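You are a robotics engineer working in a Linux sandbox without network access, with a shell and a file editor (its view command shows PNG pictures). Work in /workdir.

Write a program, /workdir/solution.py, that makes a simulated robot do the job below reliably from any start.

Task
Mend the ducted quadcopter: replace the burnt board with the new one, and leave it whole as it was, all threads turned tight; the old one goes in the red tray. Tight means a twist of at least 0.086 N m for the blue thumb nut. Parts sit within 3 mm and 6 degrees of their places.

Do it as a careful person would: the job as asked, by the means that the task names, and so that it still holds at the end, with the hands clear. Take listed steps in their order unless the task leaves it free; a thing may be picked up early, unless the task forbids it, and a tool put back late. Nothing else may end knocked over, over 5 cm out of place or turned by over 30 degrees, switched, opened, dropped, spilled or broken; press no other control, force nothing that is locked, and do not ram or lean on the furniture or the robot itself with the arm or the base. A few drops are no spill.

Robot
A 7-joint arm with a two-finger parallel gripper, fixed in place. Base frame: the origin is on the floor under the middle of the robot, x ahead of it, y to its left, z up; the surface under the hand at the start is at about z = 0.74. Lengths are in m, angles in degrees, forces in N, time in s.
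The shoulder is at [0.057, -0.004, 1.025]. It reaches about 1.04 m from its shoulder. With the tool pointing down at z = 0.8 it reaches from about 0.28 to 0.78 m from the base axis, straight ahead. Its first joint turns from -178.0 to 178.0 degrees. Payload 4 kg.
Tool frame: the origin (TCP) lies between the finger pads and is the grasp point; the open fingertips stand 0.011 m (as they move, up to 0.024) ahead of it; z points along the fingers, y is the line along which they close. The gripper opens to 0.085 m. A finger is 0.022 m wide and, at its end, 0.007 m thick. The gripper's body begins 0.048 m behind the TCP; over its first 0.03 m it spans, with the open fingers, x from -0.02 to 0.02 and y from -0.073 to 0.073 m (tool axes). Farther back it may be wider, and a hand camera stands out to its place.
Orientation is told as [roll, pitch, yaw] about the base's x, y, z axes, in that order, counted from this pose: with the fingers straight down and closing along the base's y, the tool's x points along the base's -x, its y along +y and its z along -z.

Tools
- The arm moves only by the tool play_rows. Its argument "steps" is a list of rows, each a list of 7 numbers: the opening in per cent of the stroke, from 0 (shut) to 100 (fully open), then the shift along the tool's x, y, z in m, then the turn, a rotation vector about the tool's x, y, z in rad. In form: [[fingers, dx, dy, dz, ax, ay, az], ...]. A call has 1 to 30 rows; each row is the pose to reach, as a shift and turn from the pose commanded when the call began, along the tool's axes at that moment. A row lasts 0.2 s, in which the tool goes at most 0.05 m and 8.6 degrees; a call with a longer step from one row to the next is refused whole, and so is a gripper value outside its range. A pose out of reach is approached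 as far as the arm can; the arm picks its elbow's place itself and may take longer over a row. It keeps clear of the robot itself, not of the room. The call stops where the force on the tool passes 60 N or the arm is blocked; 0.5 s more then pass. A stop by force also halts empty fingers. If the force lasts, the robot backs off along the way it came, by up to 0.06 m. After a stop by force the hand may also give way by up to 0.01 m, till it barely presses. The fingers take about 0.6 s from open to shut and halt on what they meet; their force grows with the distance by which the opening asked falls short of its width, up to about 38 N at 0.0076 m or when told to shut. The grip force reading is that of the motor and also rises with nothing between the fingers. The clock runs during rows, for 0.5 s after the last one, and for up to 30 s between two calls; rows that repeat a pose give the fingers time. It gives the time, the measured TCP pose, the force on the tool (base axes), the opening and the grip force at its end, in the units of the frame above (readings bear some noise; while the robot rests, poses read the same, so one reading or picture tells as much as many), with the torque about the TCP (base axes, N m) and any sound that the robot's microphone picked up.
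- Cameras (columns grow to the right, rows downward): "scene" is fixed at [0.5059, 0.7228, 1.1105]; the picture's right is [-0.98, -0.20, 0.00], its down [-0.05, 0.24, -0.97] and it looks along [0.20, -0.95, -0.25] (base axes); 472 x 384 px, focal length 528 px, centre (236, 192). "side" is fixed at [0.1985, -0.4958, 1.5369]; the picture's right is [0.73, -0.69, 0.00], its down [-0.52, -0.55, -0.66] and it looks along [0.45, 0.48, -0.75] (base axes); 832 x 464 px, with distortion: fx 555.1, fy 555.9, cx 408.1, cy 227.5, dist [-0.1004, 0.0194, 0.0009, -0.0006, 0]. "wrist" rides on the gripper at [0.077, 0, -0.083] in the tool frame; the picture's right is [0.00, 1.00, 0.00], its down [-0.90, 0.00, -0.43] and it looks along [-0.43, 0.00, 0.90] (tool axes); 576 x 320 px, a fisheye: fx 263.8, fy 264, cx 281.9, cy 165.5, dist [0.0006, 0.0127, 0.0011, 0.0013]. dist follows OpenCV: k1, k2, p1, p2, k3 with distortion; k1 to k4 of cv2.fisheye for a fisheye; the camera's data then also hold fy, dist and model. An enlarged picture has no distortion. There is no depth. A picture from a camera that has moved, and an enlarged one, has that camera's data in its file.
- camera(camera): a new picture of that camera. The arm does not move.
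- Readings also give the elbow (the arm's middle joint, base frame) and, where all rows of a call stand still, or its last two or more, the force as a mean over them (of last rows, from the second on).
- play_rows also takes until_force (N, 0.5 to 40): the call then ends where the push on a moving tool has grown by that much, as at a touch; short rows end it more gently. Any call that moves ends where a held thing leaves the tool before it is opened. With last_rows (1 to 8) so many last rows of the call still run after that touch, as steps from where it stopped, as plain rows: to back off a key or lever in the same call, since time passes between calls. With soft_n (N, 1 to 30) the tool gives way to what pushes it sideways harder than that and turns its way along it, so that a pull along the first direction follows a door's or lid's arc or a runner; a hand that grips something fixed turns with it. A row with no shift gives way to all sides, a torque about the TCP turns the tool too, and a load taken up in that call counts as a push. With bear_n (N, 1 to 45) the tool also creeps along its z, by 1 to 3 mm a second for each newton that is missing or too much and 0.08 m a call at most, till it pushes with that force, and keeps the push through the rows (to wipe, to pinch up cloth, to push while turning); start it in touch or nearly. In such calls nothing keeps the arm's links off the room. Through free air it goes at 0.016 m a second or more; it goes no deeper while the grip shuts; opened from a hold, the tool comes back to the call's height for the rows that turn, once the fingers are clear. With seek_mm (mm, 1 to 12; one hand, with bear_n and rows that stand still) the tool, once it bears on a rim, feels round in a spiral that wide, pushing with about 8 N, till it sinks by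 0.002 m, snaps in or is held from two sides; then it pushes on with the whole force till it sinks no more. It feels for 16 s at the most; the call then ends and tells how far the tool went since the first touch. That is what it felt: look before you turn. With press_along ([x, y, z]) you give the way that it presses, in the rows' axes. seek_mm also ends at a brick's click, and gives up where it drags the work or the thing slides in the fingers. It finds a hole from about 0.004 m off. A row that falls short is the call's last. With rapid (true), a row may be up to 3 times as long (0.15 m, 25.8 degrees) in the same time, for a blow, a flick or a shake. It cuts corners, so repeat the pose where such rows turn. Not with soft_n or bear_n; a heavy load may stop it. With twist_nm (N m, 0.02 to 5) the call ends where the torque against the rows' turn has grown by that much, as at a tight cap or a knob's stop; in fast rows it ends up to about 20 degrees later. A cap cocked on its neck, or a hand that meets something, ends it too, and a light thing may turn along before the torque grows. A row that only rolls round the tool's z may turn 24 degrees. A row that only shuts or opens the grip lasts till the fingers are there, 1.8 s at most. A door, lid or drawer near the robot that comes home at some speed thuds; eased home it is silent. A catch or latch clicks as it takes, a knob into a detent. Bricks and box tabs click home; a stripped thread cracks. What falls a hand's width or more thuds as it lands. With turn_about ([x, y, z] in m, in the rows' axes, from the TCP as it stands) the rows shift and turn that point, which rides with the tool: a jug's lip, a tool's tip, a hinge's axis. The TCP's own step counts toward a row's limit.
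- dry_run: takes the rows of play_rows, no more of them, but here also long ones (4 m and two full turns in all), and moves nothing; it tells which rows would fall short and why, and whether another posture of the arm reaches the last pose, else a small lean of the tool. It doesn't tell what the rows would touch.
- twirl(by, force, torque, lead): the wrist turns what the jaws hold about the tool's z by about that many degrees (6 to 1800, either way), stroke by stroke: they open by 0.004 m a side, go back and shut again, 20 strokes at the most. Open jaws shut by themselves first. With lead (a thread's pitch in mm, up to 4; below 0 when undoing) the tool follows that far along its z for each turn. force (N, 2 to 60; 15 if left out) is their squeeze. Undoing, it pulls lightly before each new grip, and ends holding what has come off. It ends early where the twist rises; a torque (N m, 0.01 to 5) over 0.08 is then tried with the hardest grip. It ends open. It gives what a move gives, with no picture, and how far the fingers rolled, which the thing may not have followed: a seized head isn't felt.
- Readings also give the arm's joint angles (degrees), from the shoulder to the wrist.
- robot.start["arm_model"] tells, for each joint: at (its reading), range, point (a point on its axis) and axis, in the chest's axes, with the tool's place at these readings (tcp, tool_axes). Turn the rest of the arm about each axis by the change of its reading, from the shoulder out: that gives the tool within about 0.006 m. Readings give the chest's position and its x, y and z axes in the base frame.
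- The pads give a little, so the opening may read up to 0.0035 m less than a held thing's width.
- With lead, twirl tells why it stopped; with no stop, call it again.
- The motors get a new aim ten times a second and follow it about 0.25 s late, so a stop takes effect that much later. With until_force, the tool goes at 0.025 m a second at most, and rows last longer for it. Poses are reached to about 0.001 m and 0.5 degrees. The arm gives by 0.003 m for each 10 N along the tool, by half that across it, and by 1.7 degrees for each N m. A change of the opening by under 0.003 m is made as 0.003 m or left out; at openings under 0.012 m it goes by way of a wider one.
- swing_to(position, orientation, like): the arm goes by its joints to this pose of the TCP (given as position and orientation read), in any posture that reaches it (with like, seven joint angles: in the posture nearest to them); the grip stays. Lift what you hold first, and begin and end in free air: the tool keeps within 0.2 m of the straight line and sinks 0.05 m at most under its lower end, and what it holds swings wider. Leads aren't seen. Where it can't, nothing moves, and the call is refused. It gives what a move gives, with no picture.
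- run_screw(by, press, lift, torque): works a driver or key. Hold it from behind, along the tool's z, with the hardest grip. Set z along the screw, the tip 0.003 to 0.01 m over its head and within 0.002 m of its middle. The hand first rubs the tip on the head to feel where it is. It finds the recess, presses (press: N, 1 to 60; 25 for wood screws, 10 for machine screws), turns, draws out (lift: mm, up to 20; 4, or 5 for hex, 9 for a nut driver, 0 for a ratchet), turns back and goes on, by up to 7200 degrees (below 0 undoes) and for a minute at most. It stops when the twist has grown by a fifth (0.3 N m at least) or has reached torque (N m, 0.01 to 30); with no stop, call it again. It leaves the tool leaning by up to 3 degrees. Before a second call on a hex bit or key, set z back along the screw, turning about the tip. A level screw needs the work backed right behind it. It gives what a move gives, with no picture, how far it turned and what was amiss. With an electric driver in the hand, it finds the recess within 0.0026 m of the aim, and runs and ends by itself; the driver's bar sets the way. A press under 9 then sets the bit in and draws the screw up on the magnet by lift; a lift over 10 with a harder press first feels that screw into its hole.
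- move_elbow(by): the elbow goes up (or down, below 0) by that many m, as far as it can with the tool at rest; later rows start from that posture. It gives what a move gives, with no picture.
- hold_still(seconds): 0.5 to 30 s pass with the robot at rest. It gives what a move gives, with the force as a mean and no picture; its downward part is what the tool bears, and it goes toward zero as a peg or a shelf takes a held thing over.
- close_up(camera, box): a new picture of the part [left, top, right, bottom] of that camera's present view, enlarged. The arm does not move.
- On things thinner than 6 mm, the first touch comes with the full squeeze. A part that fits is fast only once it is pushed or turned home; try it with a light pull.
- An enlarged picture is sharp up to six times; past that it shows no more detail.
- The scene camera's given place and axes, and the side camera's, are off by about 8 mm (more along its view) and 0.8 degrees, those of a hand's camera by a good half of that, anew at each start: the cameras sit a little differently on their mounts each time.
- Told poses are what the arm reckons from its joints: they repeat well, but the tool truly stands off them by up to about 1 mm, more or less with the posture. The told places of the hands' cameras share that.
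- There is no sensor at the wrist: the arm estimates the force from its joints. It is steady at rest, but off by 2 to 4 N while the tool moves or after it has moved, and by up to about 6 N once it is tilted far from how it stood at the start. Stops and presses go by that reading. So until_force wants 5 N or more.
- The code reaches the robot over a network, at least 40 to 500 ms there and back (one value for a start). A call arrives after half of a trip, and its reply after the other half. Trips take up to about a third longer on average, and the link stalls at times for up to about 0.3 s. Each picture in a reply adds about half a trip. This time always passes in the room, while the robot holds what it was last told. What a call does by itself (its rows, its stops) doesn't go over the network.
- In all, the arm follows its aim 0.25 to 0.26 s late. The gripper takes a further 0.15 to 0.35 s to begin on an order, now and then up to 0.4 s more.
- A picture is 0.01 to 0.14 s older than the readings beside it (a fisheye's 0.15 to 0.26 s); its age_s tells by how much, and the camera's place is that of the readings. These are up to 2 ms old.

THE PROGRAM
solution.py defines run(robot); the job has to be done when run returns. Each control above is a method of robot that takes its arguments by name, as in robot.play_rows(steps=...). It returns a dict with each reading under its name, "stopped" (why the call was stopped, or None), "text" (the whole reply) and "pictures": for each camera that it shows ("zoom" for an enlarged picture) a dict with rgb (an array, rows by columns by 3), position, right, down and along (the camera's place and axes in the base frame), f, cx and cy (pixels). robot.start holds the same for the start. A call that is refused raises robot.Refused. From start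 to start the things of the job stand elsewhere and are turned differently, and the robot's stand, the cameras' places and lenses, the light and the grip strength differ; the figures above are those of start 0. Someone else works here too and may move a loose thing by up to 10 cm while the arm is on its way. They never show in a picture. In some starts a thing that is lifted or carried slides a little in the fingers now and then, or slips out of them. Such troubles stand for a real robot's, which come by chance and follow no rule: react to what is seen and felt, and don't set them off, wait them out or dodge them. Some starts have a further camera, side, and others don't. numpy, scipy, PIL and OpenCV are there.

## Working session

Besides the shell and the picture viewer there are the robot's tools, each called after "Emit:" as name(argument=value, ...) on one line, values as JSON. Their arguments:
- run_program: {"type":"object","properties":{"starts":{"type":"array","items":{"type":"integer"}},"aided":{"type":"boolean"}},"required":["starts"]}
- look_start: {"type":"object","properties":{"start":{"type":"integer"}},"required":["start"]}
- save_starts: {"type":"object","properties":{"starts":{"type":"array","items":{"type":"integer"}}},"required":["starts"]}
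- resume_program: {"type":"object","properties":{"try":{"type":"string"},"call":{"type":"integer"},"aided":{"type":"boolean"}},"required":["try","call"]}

Start 0 reads:
clock: 0.0
position: [0.4586, 0.037, 1.0416]
orientation: [0.0, 0.0, 0.0]
force: [-0.1, 0.1, -0.1]
wrist_torque: [-0.03, -0.01, -0.01]
grip_width: 0.0851
gripper_force: 0.1
joint angles: [-38.3, 24.6, -63.7, 90.6, 22.4, 78.8, 152.3]
elbow: [0.1879, -0.1119, 1.4099]
chest position: [-0.0002, 0.0001, 1.0249]
chest axes: [[1.0, 0.0, 0.0], [0.0, 1.0, 0.0], [0.0, 0.0, 1.0]]
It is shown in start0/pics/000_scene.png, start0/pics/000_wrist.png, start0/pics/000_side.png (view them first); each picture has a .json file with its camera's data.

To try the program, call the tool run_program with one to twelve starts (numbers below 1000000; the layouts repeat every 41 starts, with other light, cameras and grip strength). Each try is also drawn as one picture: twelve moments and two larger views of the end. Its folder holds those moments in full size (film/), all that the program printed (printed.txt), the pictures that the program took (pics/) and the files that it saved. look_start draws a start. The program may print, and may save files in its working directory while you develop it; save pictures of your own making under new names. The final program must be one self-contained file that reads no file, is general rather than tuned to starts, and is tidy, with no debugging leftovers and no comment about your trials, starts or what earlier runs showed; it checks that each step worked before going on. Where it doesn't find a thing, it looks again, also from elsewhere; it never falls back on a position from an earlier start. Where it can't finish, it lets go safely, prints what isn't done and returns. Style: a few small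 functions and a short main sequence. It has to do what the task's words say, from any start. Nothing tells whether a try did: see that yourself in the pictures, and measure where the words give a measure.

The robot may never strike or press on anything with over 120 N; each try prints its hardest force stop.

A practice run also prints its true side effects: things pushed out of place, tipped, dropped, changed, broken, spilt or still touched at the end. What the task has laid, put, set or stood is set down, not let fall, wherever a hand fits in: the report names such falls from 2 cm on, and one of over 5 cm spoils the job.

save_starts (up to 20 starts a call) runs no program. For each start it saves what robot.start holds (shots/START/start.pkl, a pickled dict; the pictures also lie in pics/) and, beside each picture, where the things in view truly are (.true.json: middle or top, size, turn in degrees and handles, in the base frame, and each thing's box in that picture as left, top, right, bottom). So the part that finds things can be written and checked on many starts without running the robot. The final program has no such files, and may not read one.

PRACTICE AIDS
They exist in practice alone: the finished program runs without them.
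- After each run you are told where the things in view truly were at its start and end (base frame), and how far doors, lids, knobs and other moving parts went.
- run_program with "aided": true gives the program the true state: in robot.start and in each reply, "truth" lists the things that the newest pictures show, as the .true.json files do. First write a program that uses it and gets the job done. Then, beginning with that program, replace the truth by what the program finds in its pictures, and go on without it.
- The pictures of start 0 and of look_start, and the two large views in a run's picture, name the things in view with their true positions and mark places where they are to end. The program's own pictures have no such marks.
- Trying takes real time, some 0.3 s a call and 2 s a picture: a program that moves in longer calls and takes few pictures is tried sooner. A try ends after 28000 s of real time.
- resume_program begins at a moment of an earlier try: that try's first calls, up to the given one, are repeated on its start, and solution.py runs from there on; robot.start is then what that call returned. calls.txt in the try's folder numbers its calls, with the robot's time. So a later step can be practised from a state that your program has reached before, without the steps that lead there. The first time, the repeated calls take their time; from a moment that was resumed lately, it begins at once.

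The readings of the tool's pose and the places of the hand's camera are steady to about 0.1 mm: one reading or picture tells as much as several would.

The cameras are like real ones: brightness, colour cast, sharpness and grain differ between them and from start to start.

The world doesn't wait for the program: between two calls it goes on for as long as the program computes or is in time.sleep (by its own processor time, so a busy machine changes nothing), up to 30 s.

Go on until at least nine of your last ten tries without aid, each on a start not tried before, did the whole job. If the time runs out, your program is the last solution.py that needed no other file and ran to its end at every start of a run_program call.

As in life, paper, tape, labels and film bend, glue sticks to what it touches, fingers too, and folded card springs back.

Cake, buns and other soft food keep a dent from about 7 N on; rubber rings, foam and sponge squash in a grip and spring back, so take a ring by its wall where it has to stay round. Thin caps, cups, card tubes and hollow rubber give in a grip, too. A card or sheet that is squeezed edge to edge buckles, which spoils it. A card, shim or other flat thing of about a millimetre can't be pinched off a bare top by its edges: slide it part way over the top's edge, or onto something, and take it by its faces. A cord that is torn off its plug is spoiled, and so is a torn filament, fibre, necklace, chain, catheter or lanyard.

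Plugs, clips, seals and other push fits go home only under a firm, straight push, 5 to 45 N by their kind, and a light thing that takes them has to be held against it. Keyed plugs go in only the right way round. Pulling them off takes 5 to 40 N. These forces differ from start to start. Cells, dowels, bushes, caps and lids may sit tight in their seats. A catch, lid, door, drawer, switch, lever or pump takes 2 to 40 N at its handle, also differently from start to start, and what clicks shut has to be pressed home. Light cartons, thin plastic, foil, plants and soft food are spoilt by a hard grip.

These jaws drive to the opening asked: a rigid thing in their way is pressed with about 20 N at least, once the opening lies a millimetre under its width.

```bash
cd /workdir; ls -laR . | head -50; for f in start0/pics/*.json; do echo $f; cat $f; echo; done; nproc; free -g; python3 -c "import cv2, scipy, numpy; print(cv2.__version__, scipy.__version__, numpy.__version__)"
```

```text
.:
total 16
drwxr-xr-x  4 agent agent 4096 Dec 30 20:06 .
drwxr-xr-x 22 root  root  4096 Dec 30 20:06 ..
drwxr-xr-x  2 agent agent 4096 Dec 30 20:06 pics
drwxr-xr-x  3 agent agent 4096 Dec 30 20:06 start0

./pics:
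total 8
drwxr-xr-x 2 agent agent 4096 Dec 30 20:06 .
drwxr-xr-x 4 agent agent 4096 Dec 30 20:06 ..

./start0:
total 12
drwxr-xr-x 3 agent agent 4096 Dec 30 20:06 .
drwxr-xr-x 4 agent agent 4096 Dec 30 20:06 ..
drwxr-xr-x 2 agent agent 4096 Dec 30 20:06 pics

./start0/pics:
total 1112
drwxr-xr-x 2 agent agent   4096 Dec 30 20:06 .
drwxr-xr-x 3 agent agent   4096 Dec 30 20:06 ..
-rw-r--r-- 1 agent agent    199 Jan  1  1970 000_scene.json
-rw-r--r-- 1 agent agent 264400 Jan  1  1970 000_scene.png
-rw-r--r-- 1 agent agent    274 Jan  1  1970 000_side.json
-rw-r--r-- 1 agent agent 572656 Jan  1  1970 000_side.png
-rw-r--r-- 1 agent agent    270 Jan  1  1970 000_wrist.json
-rw-r--r-- 1 agent agent 278484 Jan  1  1970 000_wrist.png
start0/pics/000_scene.json
{"position": [0.5059, 0.7228, 1.1105], "right": [-0.9793, -0.2023, 0.0], "down": [-0.0506, 0.2449, -0.9682], "along": [0.1959, -0.9482, -0.2501], "f": 527.5, "cx": 236.0, "cy": 192.0, "age_s": 0.124}
start0/pics/000_side.json
{"position": [0.1985, -0.4958, 1.5369], "right": [0.7257, -0.688, 0.0], "down": [-0.517, -0.5453, -0.6598], "along": [0.4539, 0.4788, -0.7515], "f": 555.1, "cx": 408.1, "cy": 227.5, "fy": 555.9, "dist": [-0.1004, 0.0194, 0.0009, -0.0006, 0], "model": "radial", "age_s": 0.1}
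start0/pics/000_wrist.json
{"position": [0.3814, 0.0365, 1.1248], "right": [-0.0011, 1.0, -0.001], "down": [0.9022, 0.0014, 0.4314], "along": [0.4314, -0.0004, -0.9022], "f": 263.8, "cx": 281.9, "cy": 165.5, "fy": 264.0, "dist": [0.0006, 0.0127, 0.0011, 0.0013], "model": "fisheye", "age_s": 0.16}
2
               total        used        free      shared  buff/cache   available
Mem:               3           0           3           0           0           3
Swap:              0           0           0
4.12.0 1.16.1 2.3.5
```

View /workdir/start0/pics/000_scene.png

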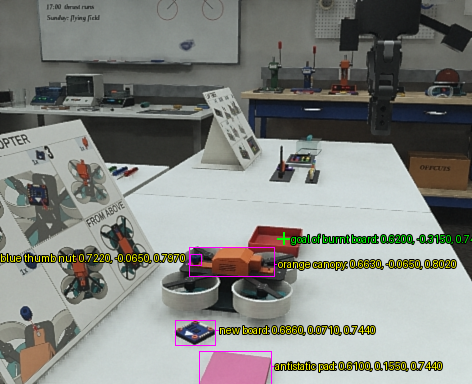

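View /workdir/start0/pics/000_wrist.png

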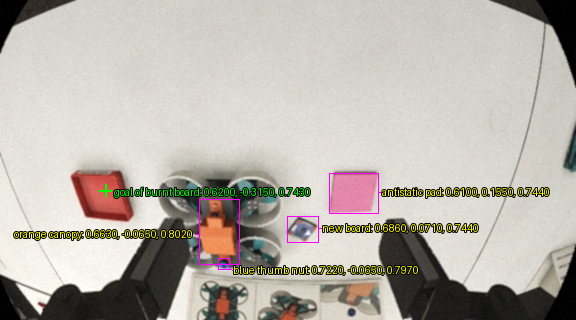

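View /workdir/start0/pics/000_side.png

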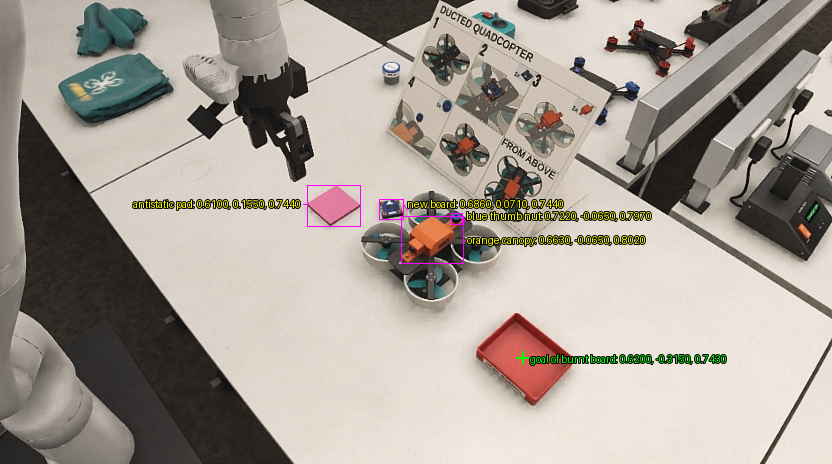

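Emit:
save_starts(starts=[0,1,2,3,4,5,6,7,8,9,10,11,12,13,14,15,16,17,18,19])

```text
shots/0: start.pkl, pics/000_scene.true.json, pics/000_wrist.true.json, pics/000_side.true.json
shots/1: start.pkl, pics/000_scene.true.json, pics/000_wrist.true.json, pics/000_side.true.json
shots/2: start.pkl, pics/000_scene.true.json, pics/000_wrist.true.json, pics/000_side.true.json
shots/3: start.pkl, pics/000_scene.true.json, pics/000_wrist.true.json, pics/000_side.true.json
shots/4: start.pkl, pics/000_scene.true.json, pics/000_wrist.true.json, pics/000_side.true.json
shots/5: start.pkl, pics/000_scene.true.json, pics/000_wrist.true.json, pics/000_side.true.json
shots/6: start.pkl, pics/000_scene.true.json, pics/000_wrist.true.json, pics/000_side.true.json
shots/7: start.pkl, pics/000_scene.true.json, pics/000_wrist.true.json, pics/000_side.true.json
shots/8: start.pkl, pics/000_scene.true.json, pics/000_wrist.true.json, pics/000_side.true.json
shots/9: start.pkl, pics/000_scene.true.json, pics/000_wrist.true.json, pics/000_side.true.json
shots/10: start.pkl, pics/000_scene.true.json, pics/000_wrist.true.json, pics/000_side.true.json
shots/11: start.pkl, pics/000_scene.true.json, pics/000_wrist.true.json, pics/000_side.true.json
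shots/12: start.pkl, pics/000_scene.true.json, pics/000_wrist.true.json, pics/000_side.true.json
shots/13: start.pkl, pics/000_scene.true.json, pics/000_wrist.true.json, pics/000_side.true.json
shots/14: start.pkl, pics/000_scene.true.json, pics/000_wrist.true.json, pics/000_side.true.json
shots/15: start.pkl, pics/000_scene.true.json, pics/000_wrist.true.json, pics/000_side.true.json
shots/16: start.pkl, pics/000_scene.true.json, pics/000_wrist.true.json, pics/000_side.true.json
shots/17: start.pkl, pics/000_scene.true.json, pics/000_wrist.true.json, pics/000_side.true.json
shots/18: start.pkl, pics/000_scene.true.json, pics/000_wrist.true.json, pics/000_side.true.json
shots/19: start.pkl, pics/000_scene.true.json, pics/000_wrist.true.json, pics/000_side.true.json
```

```bash
cd /workdir; ls shots/0 shots/0/pics; cat shots/0/pics/*.true.json; python3 -c "
import pickle
d=pickle.load(open('shots/0/start.pkl','rb'))
for k,v in d.items():
    if k=='pictures':
        for c,p in v.items(): print(c,{a:(b if a!='rgb' else b.shape) for a,b in p.items()})
    else: print(k,v)
"
```

```text
shots/0:
pics
start.pkl

shots/0/pics:
000_scene.json
000_scene.png
000_scene.true.json
000_side.json
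000_side.png
000_side.true.json
000_wrist.json
000_wrist.png
000_wrist.true.json
{"time_s": 0.0, "things": [{"name": "new board", "centre": [0.686, 0.071, 0.744], "size": [0.04, 0.04, 0.009], "yaw": 150.0, "tilt": 0, "foot_top_z": [0.74, 0.749], "box": [175, 320, 215, 345]}, {"name": "orange canopy", "centre": [0.663, -0.065, 0.802], "size": [0.051, 0.136, 0.03], "yaw": -90.0, "tilt": 0, "foot_top_z": [0.787, 0.817], "box": [189, 247, 274, 276]}, {"name": "blue thumb nut", "centre": [0.722, -0.065, 0.797], "size": [0.018, 0.018, 0.014], "yaw": -90.0, "tilt": 0, "foot_top_z": [0.79, 0.804], "box": [190, 254, 201, 265]}, {"name": "red tray", "top": [0.62, -0.315, 0.743], "size": [0.108, 0.088], "yaw": -90.0}, {"name": "antistatic pad", "centre": [0.61, 0.155, 0.744], "size": [0.075, 0.075, 0.008], "yaw": -90.0, "tilt": 0, "foot_top_z": [0.74, 0.748], "box": [199, 351, 271, 384]}]}{"time_s": 0.0, "things": [{"name": "new board", "centre": [0.686, 0.071, 0.744], "size": [0.04, 0.04, 0.009], "yaw": 150.0, "tilt": 0, "foot_top_z": [0.74, 0.749], "box": [379, 199, 403, 219]}, {"name": "orange canopy", "centre": [0.663, -0.065, 0.802], "size": [0.051, 0.136, 0.03], "yaw": -90.0, "tilt": 0, "foot_top_z": [0.787, 0.817], "box": [401, 216, 463, 263]}, {"name": "blue thumb nut", "centre": [0.722, -0.065, 0.797], "size": [0.018, 0.018, 0.014], "yaw": -90.0, "tilt": 0, "foot_top_z": [0.79, 0.804], "box": [451, 213, 462, 224]}, {"name": "red tray", "top": [0.62, -0.315, 0.743], "size": [0.108, 0.088], "yaw": -90.0}, {"name": "antistatic pad", "centre": [0.61, 0.155, 0.744], "size": [0.075, 0.075, 0.008], "yaw": -90.0, "tilt": 0, "foot_top_z": [0.74, 0.748], "box": [307, 185, 360, 226]}]}{"time_s": 0.0, "things": [{"name": "new board", "centre": [0.686, 0.071, 0.744], "size": [0.04, 0.04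, 0.009], "yaw": 150.0, "tilt": 0, "foot_top_z": [0.74, 0.749], "box": [287, 216, 318, 242]}, {"name": "orange canopy", "centre": [0.663, -0.065, 0.802], "size": [0.051, 0.136, 0.03], "yaw": -90.0, "tilt": 0, "foot_top_z": [0.787, 0.817], "box": [199, 199, 239, 264]}, {"name": "blue thumb nut", "centre": [0.722, -0.065, 0.797], "size": [0.018, 0.018, 0.014], "yaw": -90.0, "tilt": 0, "foot_top_z": [0.79, 0.804], "box": [218, 258, 229, 269]}, {"name": "red tray", "top": [0.62, -0.315, 0.743], "size": [0.108, 0.088], "yaw": -90.0}, {"name": "antistatic pad", "centre": [0.61, 0.155, 0.744], "size": [0.075, 0.075, 0.008], "yaw": -90.0, "tilt": 0, "foot_top_z": [0.74, 0.748], "box": [329, 173, 378, 213]}]}stopped None
text clock: 0.0
position: [0.4586, 0.037, 1.0416]
orientation: [0.0, 0.0, 0.0]
force: [-0.1, 0.1, -0.1]
wrist_torque: [-0.03, -0.01, -0.01]
grip_width: 0.0851
gripper_force: 0.1
joint angles: [-38.3, 24.6, -63.7, 90.6, 22.4, 78.8, 152.3]
elbow: [0.1879, -0.1119, 1.4099]
chest position: [-0.0002, 0.0001, 1.0249]
chest axes: [[1.0, 0.0, 0.0], [0.0, 1.0, 0.0], [0.0, 0.0, 1.0]]
clock 0.0
position [0.4586, 0.037, 1.0416]
orientation [0.0, 0.0, 0.0]
force [-0.1, 0.1, -0.1]
wrist_torque [-0.03, -0.01, -0.01]
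grip_width 0.0851
gripper_force 0.1
joint angles [-38.3, 24.6, -63.7, 90.6, 22.4, 78.8, 152.3]
elbow [0.1879, -0.1119, 1.4099]
chest position [-0.0002, 0.0001, 1.0249]
chest axes [[1.0, 0.0, 0.0], [0.0, 1.0, 0.0], [0.0, 0.0, 1.0]]
scene {'position': array([0.5059, 0.7228, 1.1105]), 'right': array([-0.9793, -0.2023,  0.    ]), 'down': array([-0.0506,  0.2449, -0.9682]), 'along': array([ 0.1959, -0.9482, -0.2501]), 'f': 527.5, 'cx': 236.0, 'cy': 192.0, 'age_s': 0.124, 'rgb': (384, 472, 3)}
wrist {'position': array([0.3814, 0.0365, 1.1248]), 'right': array([-0.0011,  1.    , -0.001 ]), 'down': array([0.9022, 0.0014, 0.4314]), 'along': array([ 4.314e-01, -4.000e-04, -9.022e-01]), 'f': 263.8, 'cx': 281.9, 'cy': 165.5, 'fy': 264.0, 'dist': array([0.0006, 0.0127, 0.0011, 0.0013]), 'model': 'fisheye', 'age_s': 0.16, 'rgb': (320, 576, 3)}
side {'position': array([ 0.1985, -0.4958,  1.5369]), 'right': array([ 0.7257, -0.688 ,  0.    ]), 'down': array([-0.517 , -0.5453, -0.6598]), 'along': array([ 0.4539,  0.4788, -0.7515]), 'f': 555.1, 'cx': 408.1, 'cy': 227.5, 'fy': 555.9, 'dist': array([-0.1004,  0.0194,  0.0009, -0.0006,  0.    ]), 'model': 'radial', 'age_s': 0.1, 'rgb': (464, 832, 3)}
arm_model {'at': [-38.32, 24.59, -63.73, 90.62, 22.36, 78.77, 152.28], 'range': [[-175.0, 175.0], [-126.0, 126.0], [-175.0, 175.0], [2.0, 145.0], [-175.0, 175.0], [-117.0, 117.0], [-175.0, 175.0]], 'point': [[0.06, 0.0, -0.1284], [0.0567, -0.0042, 0.0], [0.1214, -0.0635, 0.1913], [0.1877, -0.1123, 0.385], [0.3664, -0.0117, 0.3469], [0.4583, 0.0368, 0.3264], [0.4583, 0.037, 0.1589]], 'axis': [[0.0, 0.0, 1.0], [0.62, 0.7846, 0.0], [-0.3265, 0.258, -0.9093], [-0.3653, 0.8529, 0.3731], [-0.8682, -0.4567, 0.1939], [-0.4656, 0.885, -0.0001], [-0.0008, -0.0002, 1.0]], 'slides': [False, False, False, False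, False, False, False], 'tcp': [0.4584, 0.0371, 0.0169], 'tool_axes': [[-1.0, -0.0005, -0.0008], [-0.0005, 1.0, 0.0002], [0.0008, 0.0002, -1.0]]}
```

Emit:
save_starts(starts=[20,21,22,23,24,25,26,27,28,29])

```text
shots/20: start.pkl, pics/000_scene.true.json, pics/000_wrist.true.json, pics/000_side.true.json
shots/21: start.pkl, pics/000_scene.true.json, pics/000_wrist.true.json, pics/000_side.true.json
shots/22: start.pkl, pics/000_scene.true.json, pics/000_wrist.true.json, pics/000_side.true.json
shots/23: start.pkl, pics/000_scene.true.json, pics/000_wrist.true.json, pics/000_side.true.json
shots/24: start.pkl, pics/000_scene.true.json, pics/000_wrist.true.json, pics/000_side.true.json
shots/25: start.pkl, pics/000_scene.true.json, pics/000_wrist.true.json, pics/000_side.true.json
shots/26: start.pkl, pics/000_scene.true.json, pics/000_wrist.true.json, pics/000_side.true.json
shots/27: start.pkl, pics/000_scene.true.json, pics/000_wrist.true.json, pics/000_side.true.json
shots/28: start.pkl, pics/000_scene.true.json, pics/000_wrist.true.json, pics/000_side.true.json
shots/29: start.pkl, pics/000_scene.true.json, pics/000_wrist.true.json, pics/000_side.true.json
```

```bash
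cd /workdir; python3 -c "
import pickle,json,numpy as np
from PIL import Image
for s in range(30):
    d=pickle.load(open(f'shots/{s}/start.pkl','rb'))
    th={}
    for c in ['scene','wrist','side']:
        try:
            for t in json.load(open(f'shots/{s}/pics/000_{c}.true.json'))['things']: th[t['name']]=t
        except Exception as e: pass
    print(s,d['position'],d['orientation'],list(d['pictures']))
    print('    ',' | '.join(f\"{n[:6]} {t.get('centre',t.get('top'))} {t['yaw']} {t['size']}\" for n,t in th.items()))
ims=[]
for s in range(30):
    d=pickle.load(open(f'shots/{s}/start.pkl','rb'))
    ims.append(d['pictures']['wrist']['rgb'])
for k in range(2):
    g=np.vstack([np.hstack(ims[15*k+3*r:15*k+3*r+3]) for r in range(5)])
    Image.fromarray(g).save(f'/tmp/w{k}.png')
"
```

```text
0 [0.4586, 0.037, 1.0416] [0.0, 0.0, 0.0] ['scene', 'wrist', 'side']
     new bo [0.686, 0.071, 0.744] 150.0 [0.04, 0.04, 0.009] | orange [0.663, -0.065, 0.802] -90.0 [0.051, 0.136, 0.03] | blue t [0.722, -0.065, 0.797] -90.0 [0.018, 0.018, 0.014] | red tr [0.62, -0.315, 0.743] -90.0 [0.108, 0.088] | antist [0.61, 0.155, 0.744] -90.0 [0.075, 0.075, 0.008]
1 [0.4894, -0.0184, 1.0617] [-0.1, 0.0, 0.0] ['scene', 'wrist', 'side']
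     new bo [0.668, 0.173, 0.744] 16.0 [0.04, 0.04, 0.009] | orange [0.663, 0.035, 0.802] -90.0 [0.051, 0.136, 0.03] | blue t [0.722, 0.035, 0.797] -90.0 [0.018, 0.018, 0.014] | red tr [0.62, -0.215, 0.752] -90.0 [0.12, 0.1, 0.025] | antist [0.61, 0.255, 0.744] -90.0 [0.075, 0.075, 0.008]
2 [0.3911, -0.242, 1.1093] [0.1, 0.0, 0.1] ['scene', 'wrist', 'side']
     new bo [0.604, 0.169, 0.744] 60.0 [0.04, 0.04, 0.009] | orange [0.663, 0.035, 0.802] -90.0 [0.051, 0.136, 0.03] | blue t [0.722, 0.035, 0.797] -90.0 [0.018, 0.018, 0.014] | red tr [0.62, -0.215, 0.752] -90.0 [0.12, 0.1, 0.025]
3 [0.5122, 0.1616, 1.0058] [0.0, 0.1, 0.0] ['scene', 'wrist', 'side']
     new bo [0.649, 0.015, 0.744] 149.0 [0.04, 0.04, 0.009] | orange [0.613, -0.115, 0.802] -90.0 [0.051, 0.136, 0.03] | blue t [0.672, -0.115, 0.797] -90.0 [0.018, 0.018, 0.014] | red tr [0.57, -0.365, 0.743] -90.0 [0.108, 0.088] | antist [0.56, 0.105, 0.744] -90.0 [0.075, 0.075, 0.008]
4 [0.3037, 0.3893, 1.0021] [0.0, 0.0, 0.0] ['scene', 'wrist', 'side']
     new bo [0.402, 0.322, 0.744] -142.0 [0.04, 0.04, 0.009] | orange [0.613, 0.235, 0.802] -90.0 [0.051, 0.136, 0.03] | blue t [0.672, 0.235, 0.797] -90.0 [0.018, 0.018, 0.014] | red tr [0.57, -0.015, 0.743] -90.0 [0.108, 0.088] | antist [0.56, 0.455, 0.744] -90.0 [0.075, 0.075, 0.008]
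5 [0.3521, -0.2563, 1.0859] [0.0, 0.0, 0.1] ['scene', 'wrist', 'side']
     new bo [0.727, 0.192, 0.744] 152.0 [0.04, 0.04, 0.009] | orange [0.663, -0.015, 0.802] -90.0 [0.051, 0.136, 0.03] | blue t [0.722, -0.015, 0.797] -90.0 [0.018, 0.018, 0.014] | red tr [0.62, -0.265, 0.752] -90.0 [0.12, 0.1, 0.025]
6 [0.475, -0.0316, 1.0294] [0.0, -0.1, 0.0] ['scene', 'wrist', 'side']
     new bo [0.728, -0.05, 0.744] 176.0 [0.04, 0.04, 0.009] | orange [0.613, 0.035, 0.802] -90.0 [0.051, 0.136, 0.03] | blue t [0.672, 0.035, 0.797] -90.0 [0.018, 0.018, 0.014] | red tr [0.57, -0.215, 0.752] -90.0 [0.12, 0.1, 0.025] | antist [0.56, 0.255, 0.744] -90.0 [0.075, 0.075, 0.008]
7 [0.5083, -0.1918, 1.0521] [0.0, 0.0, 0.0] ['scene', 'wrist', 'side']
     new bo [0.604, 0.156, 0.744] -174.0 [0.04, 0.04, 0.009] | orange [0.613, 0.035, 0.802] -90.0 [0.051, 0.136, 0.03] | blue t [0.672, 0.035, 0.797] -90.0 [0.018, 0.018, 0.014] | red tr [0.57, -0.215, 0.752] -90.0 [0.12, 0.1, 0.025]
8 [0.4302, -0.1714, 1.0944] [0.0, 0.0, 0.0] ['scene', 'wrist', 'side']
     new bo [0.675, 0.066, 0.744] 148.0 [0.04, 0.04, 0.009] | orange [0.713, -0.065, 0.802] -90.0 [0.051, 0.136, 0.03] | blue t [0.772, -0.065, 0.797] -90.0 [0.018, 0.018, 0.014] | red tr [0.67, -0.315, 0.752] -90.0 [0.12, 0.1, 0.025]
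9 [0.4595, -0.0273, 1.089] [-0.1, -0.1, 0.1] ['scene', 'wrist', 'side']
     new bo [0.572, 0.017, 0.75] -155.0 [0.04, 0.04, 0.009] | orange [0.663, -0.115, 0.802] -90.0 [0.051, 0.136, 0.03] | blue t [0.722, -0.115, 0.797] -90.0 [0.018, 0.018, 0.014] | red tr [0.62, -0.365, 0.743] -90.0 [0.108, 0.088] | antist [0.599, 0.063, 0.744] -104.0 [0.075, 0.075, 0.008]
10 [0.5002, -0.1617, 1.0396] [-0.1, -0.1, 0.0] ['scene', 'wrist', 'side']
     new bo [0.576, 0.322, 0.744] 8.0 [0.04, 0.04, 0.009] | orange [0.713, 0.085, 0.802] -90.0 [0.051, 0.136, 0.03] | blue t [0.772, 0.085, 0.797] -90.0 [0.018, 0.018, 0.014] | red tr [0.67, -0.165, 0.752] -90.0 [0.12, 0.1, 0.025]
11 [0.359, -0.2829, 1.0572] [0.0, 0.0, 0.0] ['scene', 'wrist', 'side']
     new bo [0.771, 0.08, 0.744] 130.0 [0.04, 0.04, 0.009] | orange [0.663, -0.065, 0.802] -90.0 [0.051, 0.136, 0.03] | blue t [0.722, -0.065, 0.797] -90.0 [0.018, 0.018, 0.014] | red tr [0.62, -0.315, 0.752] -90.0 [0.12, 0.1, 0.025]
12 [0.4582, -0.0389, 1.1047] [0.0, 0.0, 0.0] ['scene', 'wrist', 'side']
     new bo [0.566, -0.092, 0.744] 78.0 [0.04, 0.04, 0.009] | orange [0.713, -0.065, 0.802] -90.0 [0.051, 0.136, 0.03] | blue t [0.772, -0.065, 0.797] -90.0 [0.018, 0.018, 0.014] | red tr [0.67, -0.315, 0.743] -90.0 [0.108, 0.088]
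13 [0.4475, -0.1072, 1.0581] [0.0, -0.1, 0.1] ['scene', 'wrist', 'side']
     new bo [0.459, 0.029, 0.744] 175.0 [0.04, 0.04, 0.009] | orange [0.663, -0.065, 0.802] -90.0 [0.051, 0.136, 0.03] | blue t [0.722, -0.065, 0.797] -90.0 [0.018, 0.018, 0.014] | red tr [0.62, -0.315, 0.752] -90.0 [0.12, 0.1, 0.025] | antist [0.61, 0.155, 0.744] -90.0 [0.075, 0.075, 0.008]
14 [0.4251, -0.3375, 1.0771] [0.0, 0.0, 0.0] ['scene', 'wrist', 'side']
     new bo [0.748, 0.243, 0.744] 121.0 [0.04, 0.04, 0.009] | orange [0.663, 0.085, 0.802] -90.0 [0.051, 0.136, 0.03] | blue t [0.722, 0.085, 0.797] -90.0 [0.018, 0.018, 0.014] | red tr [0.62, -0.165, 0.752] -90.0 [0.12, 0.1, 0.025]
15 [0.5079, -0.1927, 1.0373] [0.0, 0.0, 0.0] ['scene', 'wrist', 'side']
     new bo [0.564, 0.119, 0.744] 89.0 [0.04, 0.04, 0.009] | orange [0.663, -0.015, 0.802] -90.0 [0.051, 0.136, 0.03] | blue t [0.722, -0.015, 0.797] -90.0 [0.018, 0.018, 0.014] | red tr [0.62, -0.265, 0.752] -90.0 [0.12, 0.1, 0.025] | leafle [0.861, -0.001, 0.873] -85.0 [0.42, 0.193, 0.265]
16 [0.3926, 0.1915, 1.0899] [0.0, -0.1, -0.1] ['scene', 'wrist', 'side']
     new bo [0.685, -0.039, 0.744] 85.0 [0.04, 0.04, 0.009] | orange [0.713, 0.085, 0.802] -90.0 [0.051, 0.136, 0.03] | blue t [0.772, 0.085, 0.797] -90.0 [0.018, 0.018, 0.014] | red tr [0.67, -0.165, 0.743] -90.0 [0.108, 0.088]
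17 [0.4504, -0.0914, 1.082] [0.0, 0.0, 0.0] ['scene', 'wrist', 'side']
     new bo [0.678, 0.065, 0.744] 44.0 [0.04, 0.04, 0.009] | orange [0.663, -0.065, 0.802] -90.0 [0.051, 0.136, 0.03] | blue t [0.722, -0.065, 0.797] -90.0 [0.018, 0.018, 0.014] | red tr [0.62, -0.315, 0.752] -90.0 [0.12, 0.1, 0.025] | antist [0.61, 0.155, 0.744] -90.0 [0.075, 0.075, 0.008]
18 [0.4579, -0.0424, 1.0686] [0.0, 0.0, -0.1] ['scene', 'wrist', 'side']
     new bo [0.717, 0.107, 0.751] -128.0 [0.04, 0.04, 0.009] | orange [0.663, -0.065, 0.802] -90.0 [0.051, 0.136, 0.03] | blue t [0.722, -0.065, 0.797] -90.0 [0.018, 0.018, 0.014] | red tr [0.62, -0.315, 0.743] -90.0 [0.108, 0.088] | antist [0.675, 0.125, 0.744] -88.0 [0.075, 0.075, 0.008]
19 [0.4746, -0.2861, 1.0067] [0.0, 0.0, 0.0] ['scene', 'wrist', 'side']
     new bo [0.459, 0.153, 0.75] -37.0 [0.04, 0.04, 0.009] | orange [0.613, 0.035, 0.802] -90.0 [0.051, 0.136, 0.03] | blue t [0.672, 0.035, 0.797] -90.0 [0.018, 0.018, 0.014] | red tr [0.57, -0.215, 0.752] -90.0 [0.12, 0.1, 0.025]
20 [-0.1185, -0.4441, 1.0044] [0.0, 0.1, -0.1] ['scene', 'wrist', 'side']
     new bo [0.358, -0.573, 0.744] 134.0 [0.04, 0.04, 0.009] | orange [0.235, -0.613, 0.802] 180.0 [0.051, 0.136, 0.03] | blue t [0.235, -0.672, 0.797] 180.0 [0.018, 0.018, 0.014] | red tr [-0.015, -0.57, 0.752] 180.0 [0.12, 0.1, 0.025]
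21 [0.4696, -0.2735, 1.064] [0.0, 0.0, 0.0] ['scene', 'wrist', 'side']
     new bo [0.657, 0.148, 0.744] 35.0 [0.04, 0.04, 0.009] | orange [0.663, -0.015, 0.802] -90.0 [0.051, 0.136, 0.03] | blue t [0.722, -0.015, 0.797] -90.0 [0.018, 0.018, 0.014] | red tr [0.62, -0.265, 0.752] -90.0 [0.12, 0.1, 0.025]
22 [0.4301, -0.3318, 1.0595] [0.0, 0.0, 0.0] ['scene', 'wrist', 'side']
     new bo [0.746, 0.142, 0.744] -115.0 [0.04, 0.04, 0.009] | orange [0.663, -0.015, 0.802] -90.0 [0.051, 0.136, 0.03] | blue t [0.722, -0.015, 0.797] -90.0 [0.018, 0.018, 0.014] | red tr [0.62, -0.265, 0.752] -90.0 [0.12, 0.1, 0.025]
23 [0.4538, -0.0746, 1.0466] [0.0, 0.0, 0.0] ['scene', 'wrist', 'side']
     new bo [0.717, 0.115, 0.744] 82.0 [0.04, 0.04, 0.009] | orange [0.713, -0.015, 0.802] -90.0 [0.051, 0.136, 0.03] | blue t [0.772, -0.015, 0.797] -90.0 [0.018, 0.018, 0.014] | red tr [0.67, -0.265, 0.752] -90.0 [0.12, 0.1, 0.025]
24 [0.4686, -0.275, 1.0099] [0.0, 0.0, 0.0] ['scene', 'wrist', 'side']
     new bo [0.751, 0.124, 0.744] -32.0 [0.04, 0.04, 0.009] | orange [0.713, -0.015, 0.802] -90.0 [0.051, 0.136, 0.03] | blue t [0.772, -0.015, 0.797] -90.0 [0.018, 0.018, 0.014] | red tr [0.67, -0.265, 0.752] -90.0 [0.12, 0.1, 0.025]
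25 [0.4441, 0.2688, 1.0646] [0.0, 0.0, 0.0] ['scene', 'wrist', 'side']
     new bo [0.609, 0.292, 0.744] -84.0 [0.04, 0.04, 0.009] | orange [0.663, -0.015, 0.802] -90.0 [0.051, 0.136, 0.03] | blue t [0.722, -0.015, 0.797] -90.0 [0.018, 0.018, 0.014] | red tr [0.62, -0.265, 0.743] -90.0 [0.108, 0.088] | antist [0.61, 0.205, 0.744] -90.0 [0.075, 0.075, 0.008]
26 [0.3364, -0.3135, 1.1085] [0.0, 0.0, 0.0] ['scene', 'wrist', 'side']
     new bo [0.758, 0.206, 0.744] -85.0 [0.04, 0.04, 0.009] | orange [0.713, 0.035, 0.802] -90.0 [0.051, 0.136, 0.03] | blue t [0.772, 0.035, 0.797] -90.0 [0.018, 0.018, 0.014] | red tr [0.67, -0.215, 0.743] -90.0 [0.108, 0.088]
27 [0.4854, -0.2452, 1.0194] [-0.1, 0.0, 0.0] ['scene', 'wrist', 'side']
     new bo [0.796, 0.001, 0.744] -69.0 [0.04, 0.04, 0.009] | orange [0.663, -0.065, 0.802] -90.0 [0.051, 0.136, 0.03] | blue t [0.722, -0.065, 0.797] -90.0 [0.018, 0.018, 0.014] | red tr [0.62, -0.315, 0.752] -90.0 [0.12, 0.1, 0.025]
28 [0.4336, 0.1677, 1.1071] [0.0, -0.1, 0.0] ['scene', 'wrist', 'side']
     new bo [0.646, 0.094, 0.744] 154.0 [0.04, 0.04, 0.009] | orange [0.663, -0.015, 0.802] -90.0 [0.051, 0.136, 0.03] | blue t [0.722, -0.015, 0.797] -90.0 [0.018, 0.018, 0.014] | red tr [0.62, -0.265, 0.743] -90.0 [0.108, 0.088] | antist [0.61, 0.205, 0.744] -90.0 [0.075, 0.075, 0.008]
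29 [0.3856, 0.2502, 1.1106] [0.1, -0.1, 0.0] ['scene', 'wrist', 'side']
     new bo [0.45, -0.005, 0.744] -94.0 [0.04, 0.04, 0.009] | orange [0.613, -0.015, 0.802] -90.0 [0.051, 0.136, 0.03] | blue t [0.672, -0.015, 0.797] -90.0 [0.018, 0.018, 0.014] | red tr [0.57, -0.265, 0.743] -90.0 [0.108, 0.088] | antist [0.56, 0.205, 0.744] -90.0 [0.075, 0.075, 0.008]
```

View /tmp/w0.png

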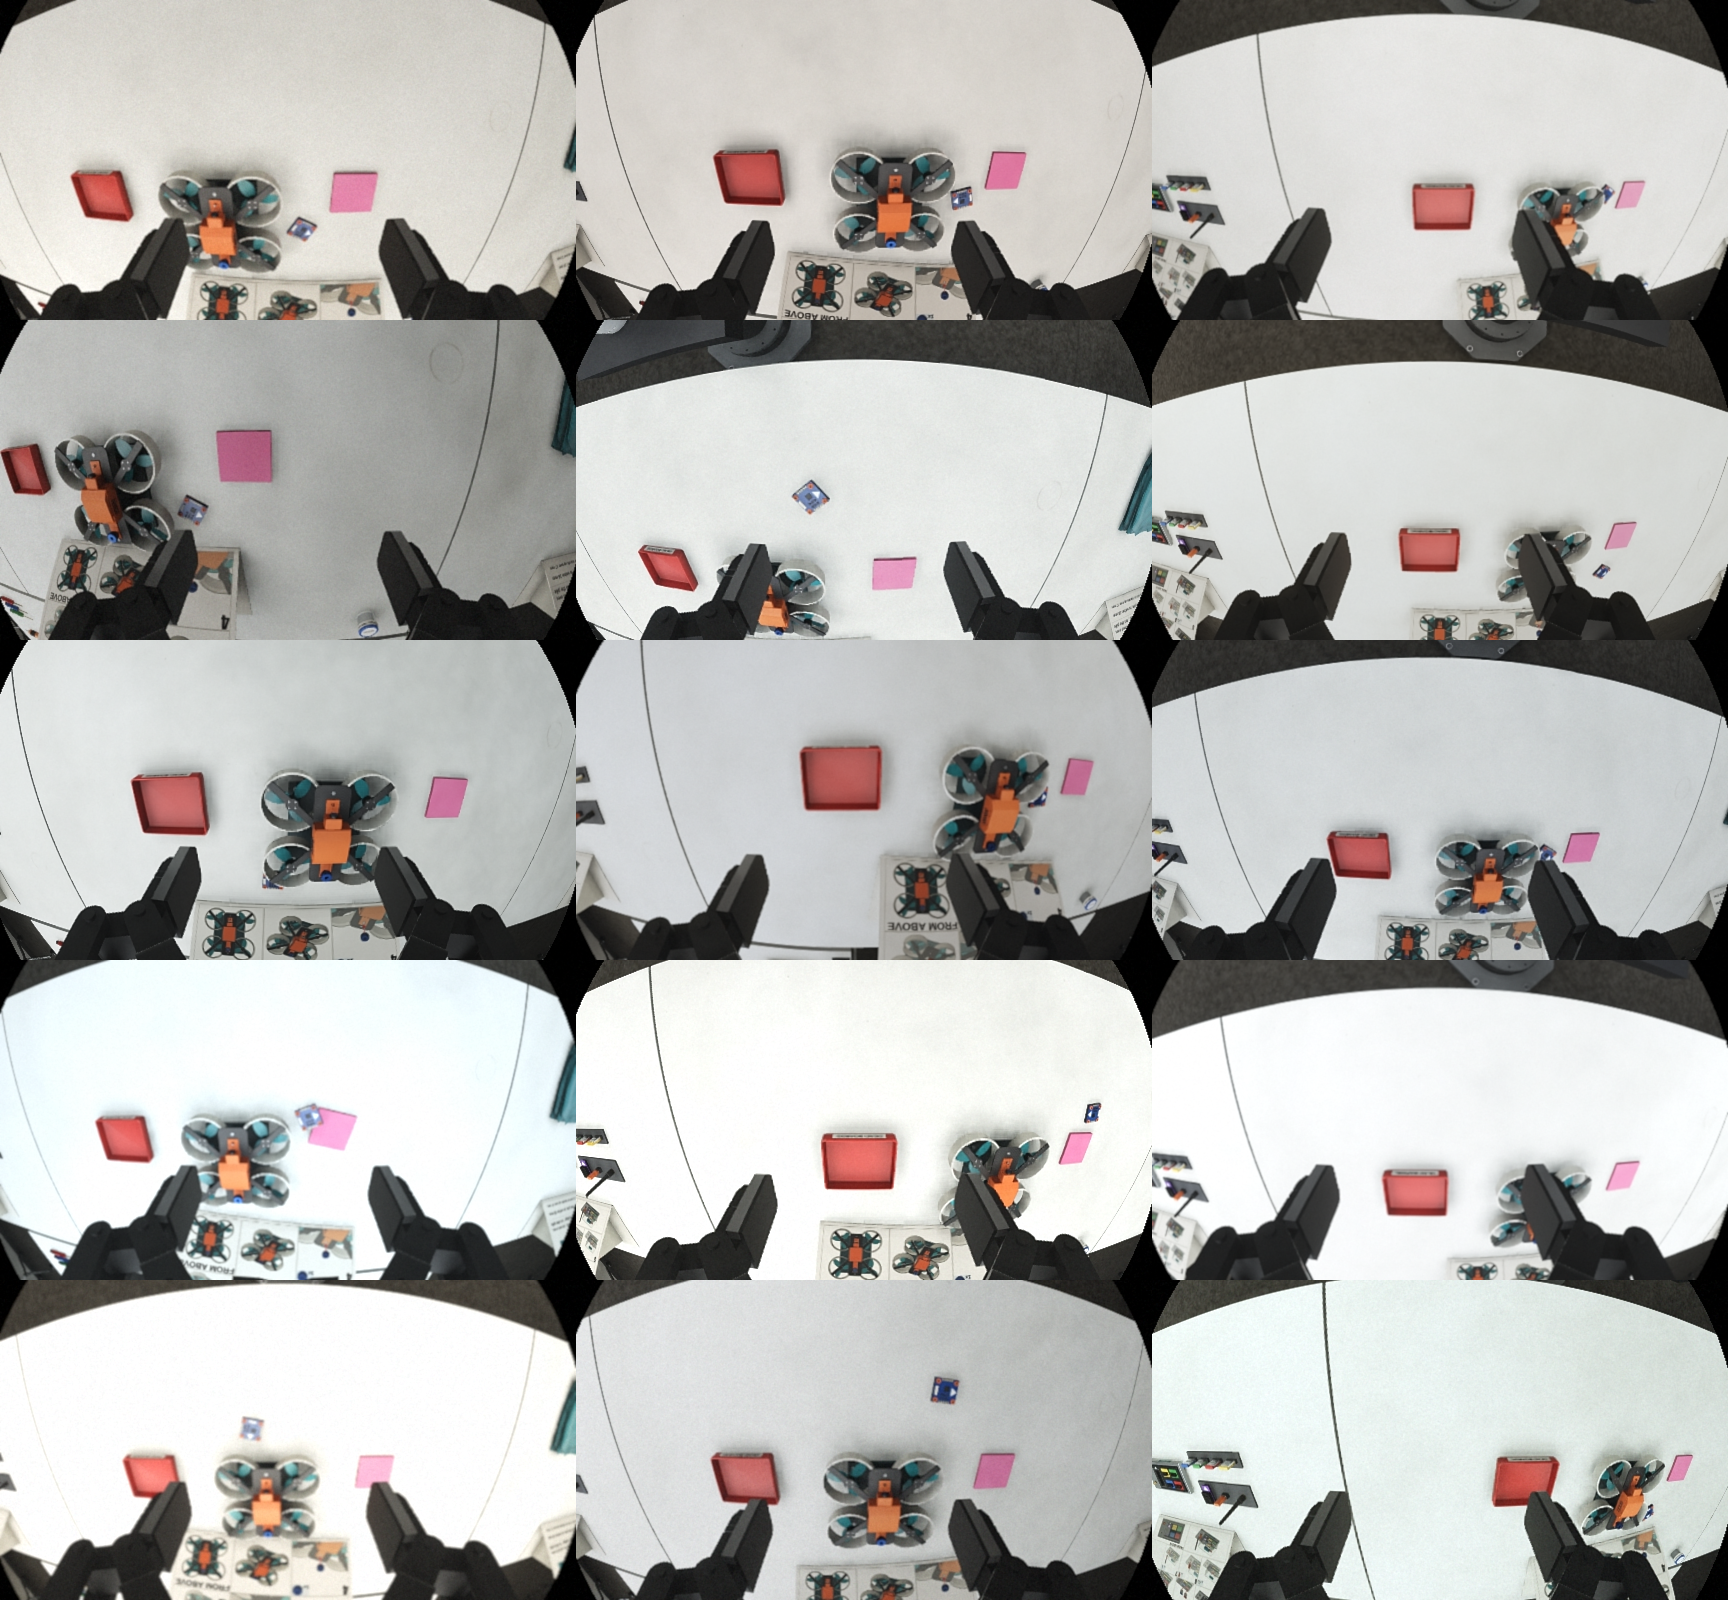

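View /tmp/w1.png

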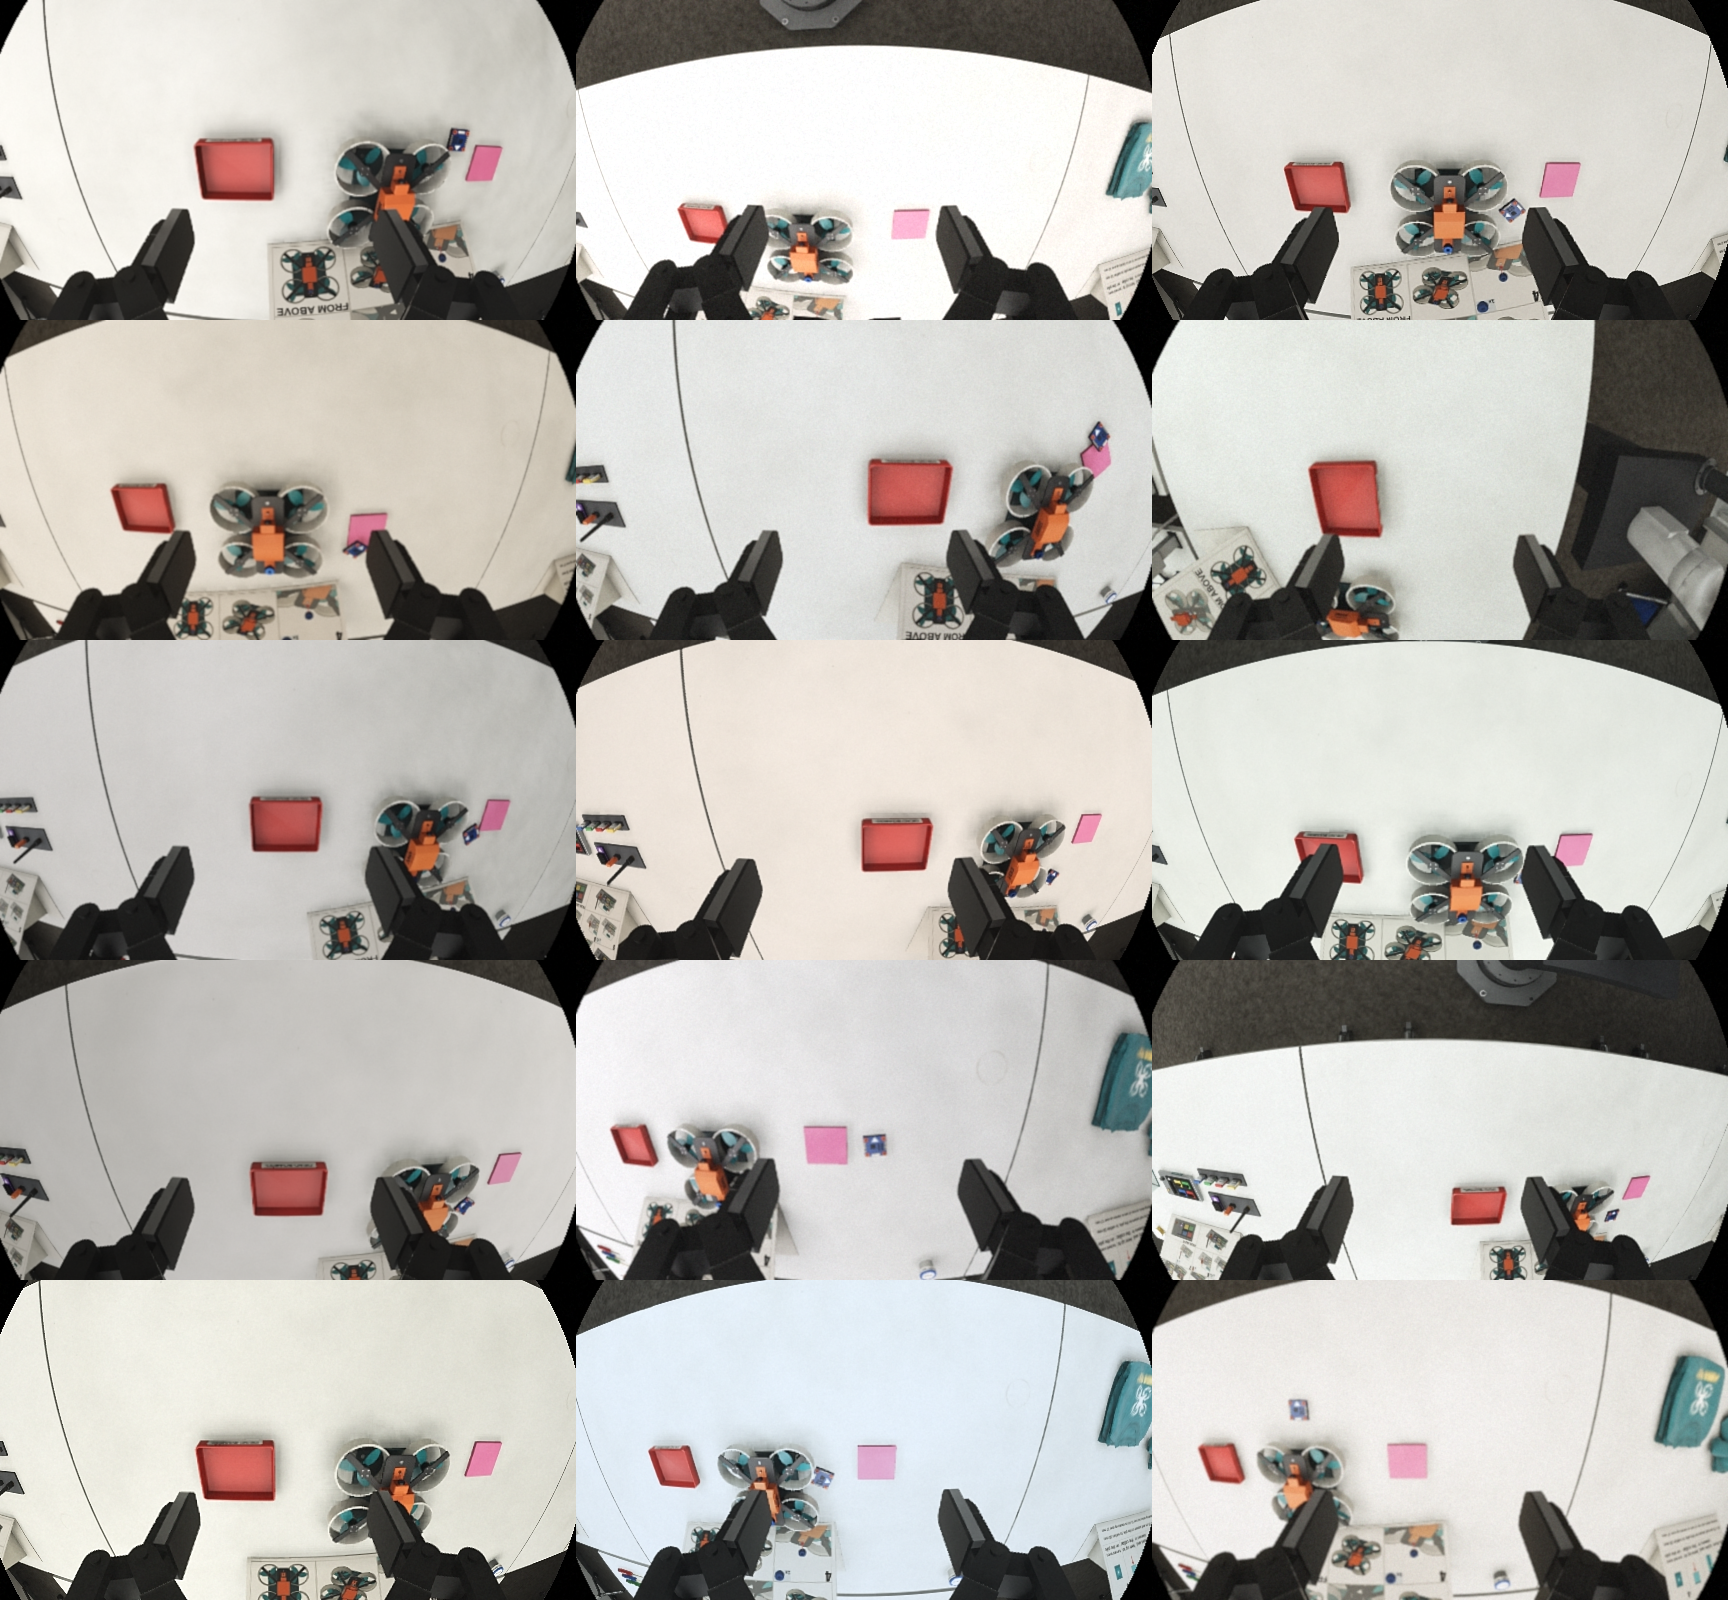

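```bash
cd /workdir; python3 -c "
import pickle,json,numpy as np
from PIL import Image
ims=[]
for s in [6,9,18,19,20,27,2,8]:
    d=pickle.load(open(f'shots/{s}/start.pkl','rb'))
    ims.append(d['pictures']['side']['rgb'])
    for t in json.load(open(f'shots/{s}/pics/000_side.true.json'))['things']:
        if 'board' in t['name']: print(s,t)
g=np.vstack([np.hstack(ims[2*r:2*r+2]) for r in range(4)])
Image.fromarray(g).save(f'/tmp/s.png')
"
```

```text
6 {'name': 'new board', 'centre': [0.728, -0.05, 0.744], 'size': [0.04, 0.04, 0.009], 'yaw': 176.0, 'tilt': 0, 'foot_top_z': [0.74, 0.749], 'box': [315, 277, 340, 302]}
9 {'name': 'new board', 'centre': [0.572, 0.017, 0.75], 'size': [0.04, 0.04, 0.009], 'yaw': -155.0, 'tilt': 11, 'foot_top_z': [0.74, 0.76], 'box': [403, 333, 433, 362]}
18 {'name': 'new board', 'centre': [0.717, 0.107, 0.751], 'size': [0.04, 0.04, 0.009], 'yaw': -128.0, 'tilt': 15, 'foot_top_z': [0.74, 0.763], 'box': [379, 160, 402, 179]}
19 {'name': 'new board', 'centre': [0.459, 0.153, 0.75], 'size': [0.04, 0.04, 0.009], 'yaw': -37.0, 'tilt': 14, 'foot_top_z': [0.74, 0.761], 'box': [399, 298, 419, 313]}
20 {'name': 'new board', 'centre': [0.358, -0.573, 0.744], 'size': [0.04, 0.04, 0.009], 'yaw': 134.0, 'tilt': 0, 'foot_top_z': [0.74, 0.749], 'box': [315, 321, 338, 340]}
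27 {'name': 'new board', 'centre': [0.796, 0.001, 0.744], 'size': [0.04, 0.04, 0.009], 'yaw': -69.0, 'tilt': 0, 'foot_top_z': [0.74, 0.749], 'box': [451, 167, 478, 192]}
2 {'name': 'new board', 'centre': [0.604, 0.169, 0.744], 'size': [0.04, 0.04, 0.009], 'yaw': 60.0, 'tilt': 0, 'foot_top_z': [0.74, 0.749], 'box': [359, 233, 380, 248]}
8 {'name': 'new board', 'centre': [0.675, 0.066, 0.744], 'size': [0.04, 0.04, 0.009], 'yaw': 148.0, 'tilt': 0, 'foot_top_z': [0.74, 0.749], 'box': [310, 354, 345, 390]}
```

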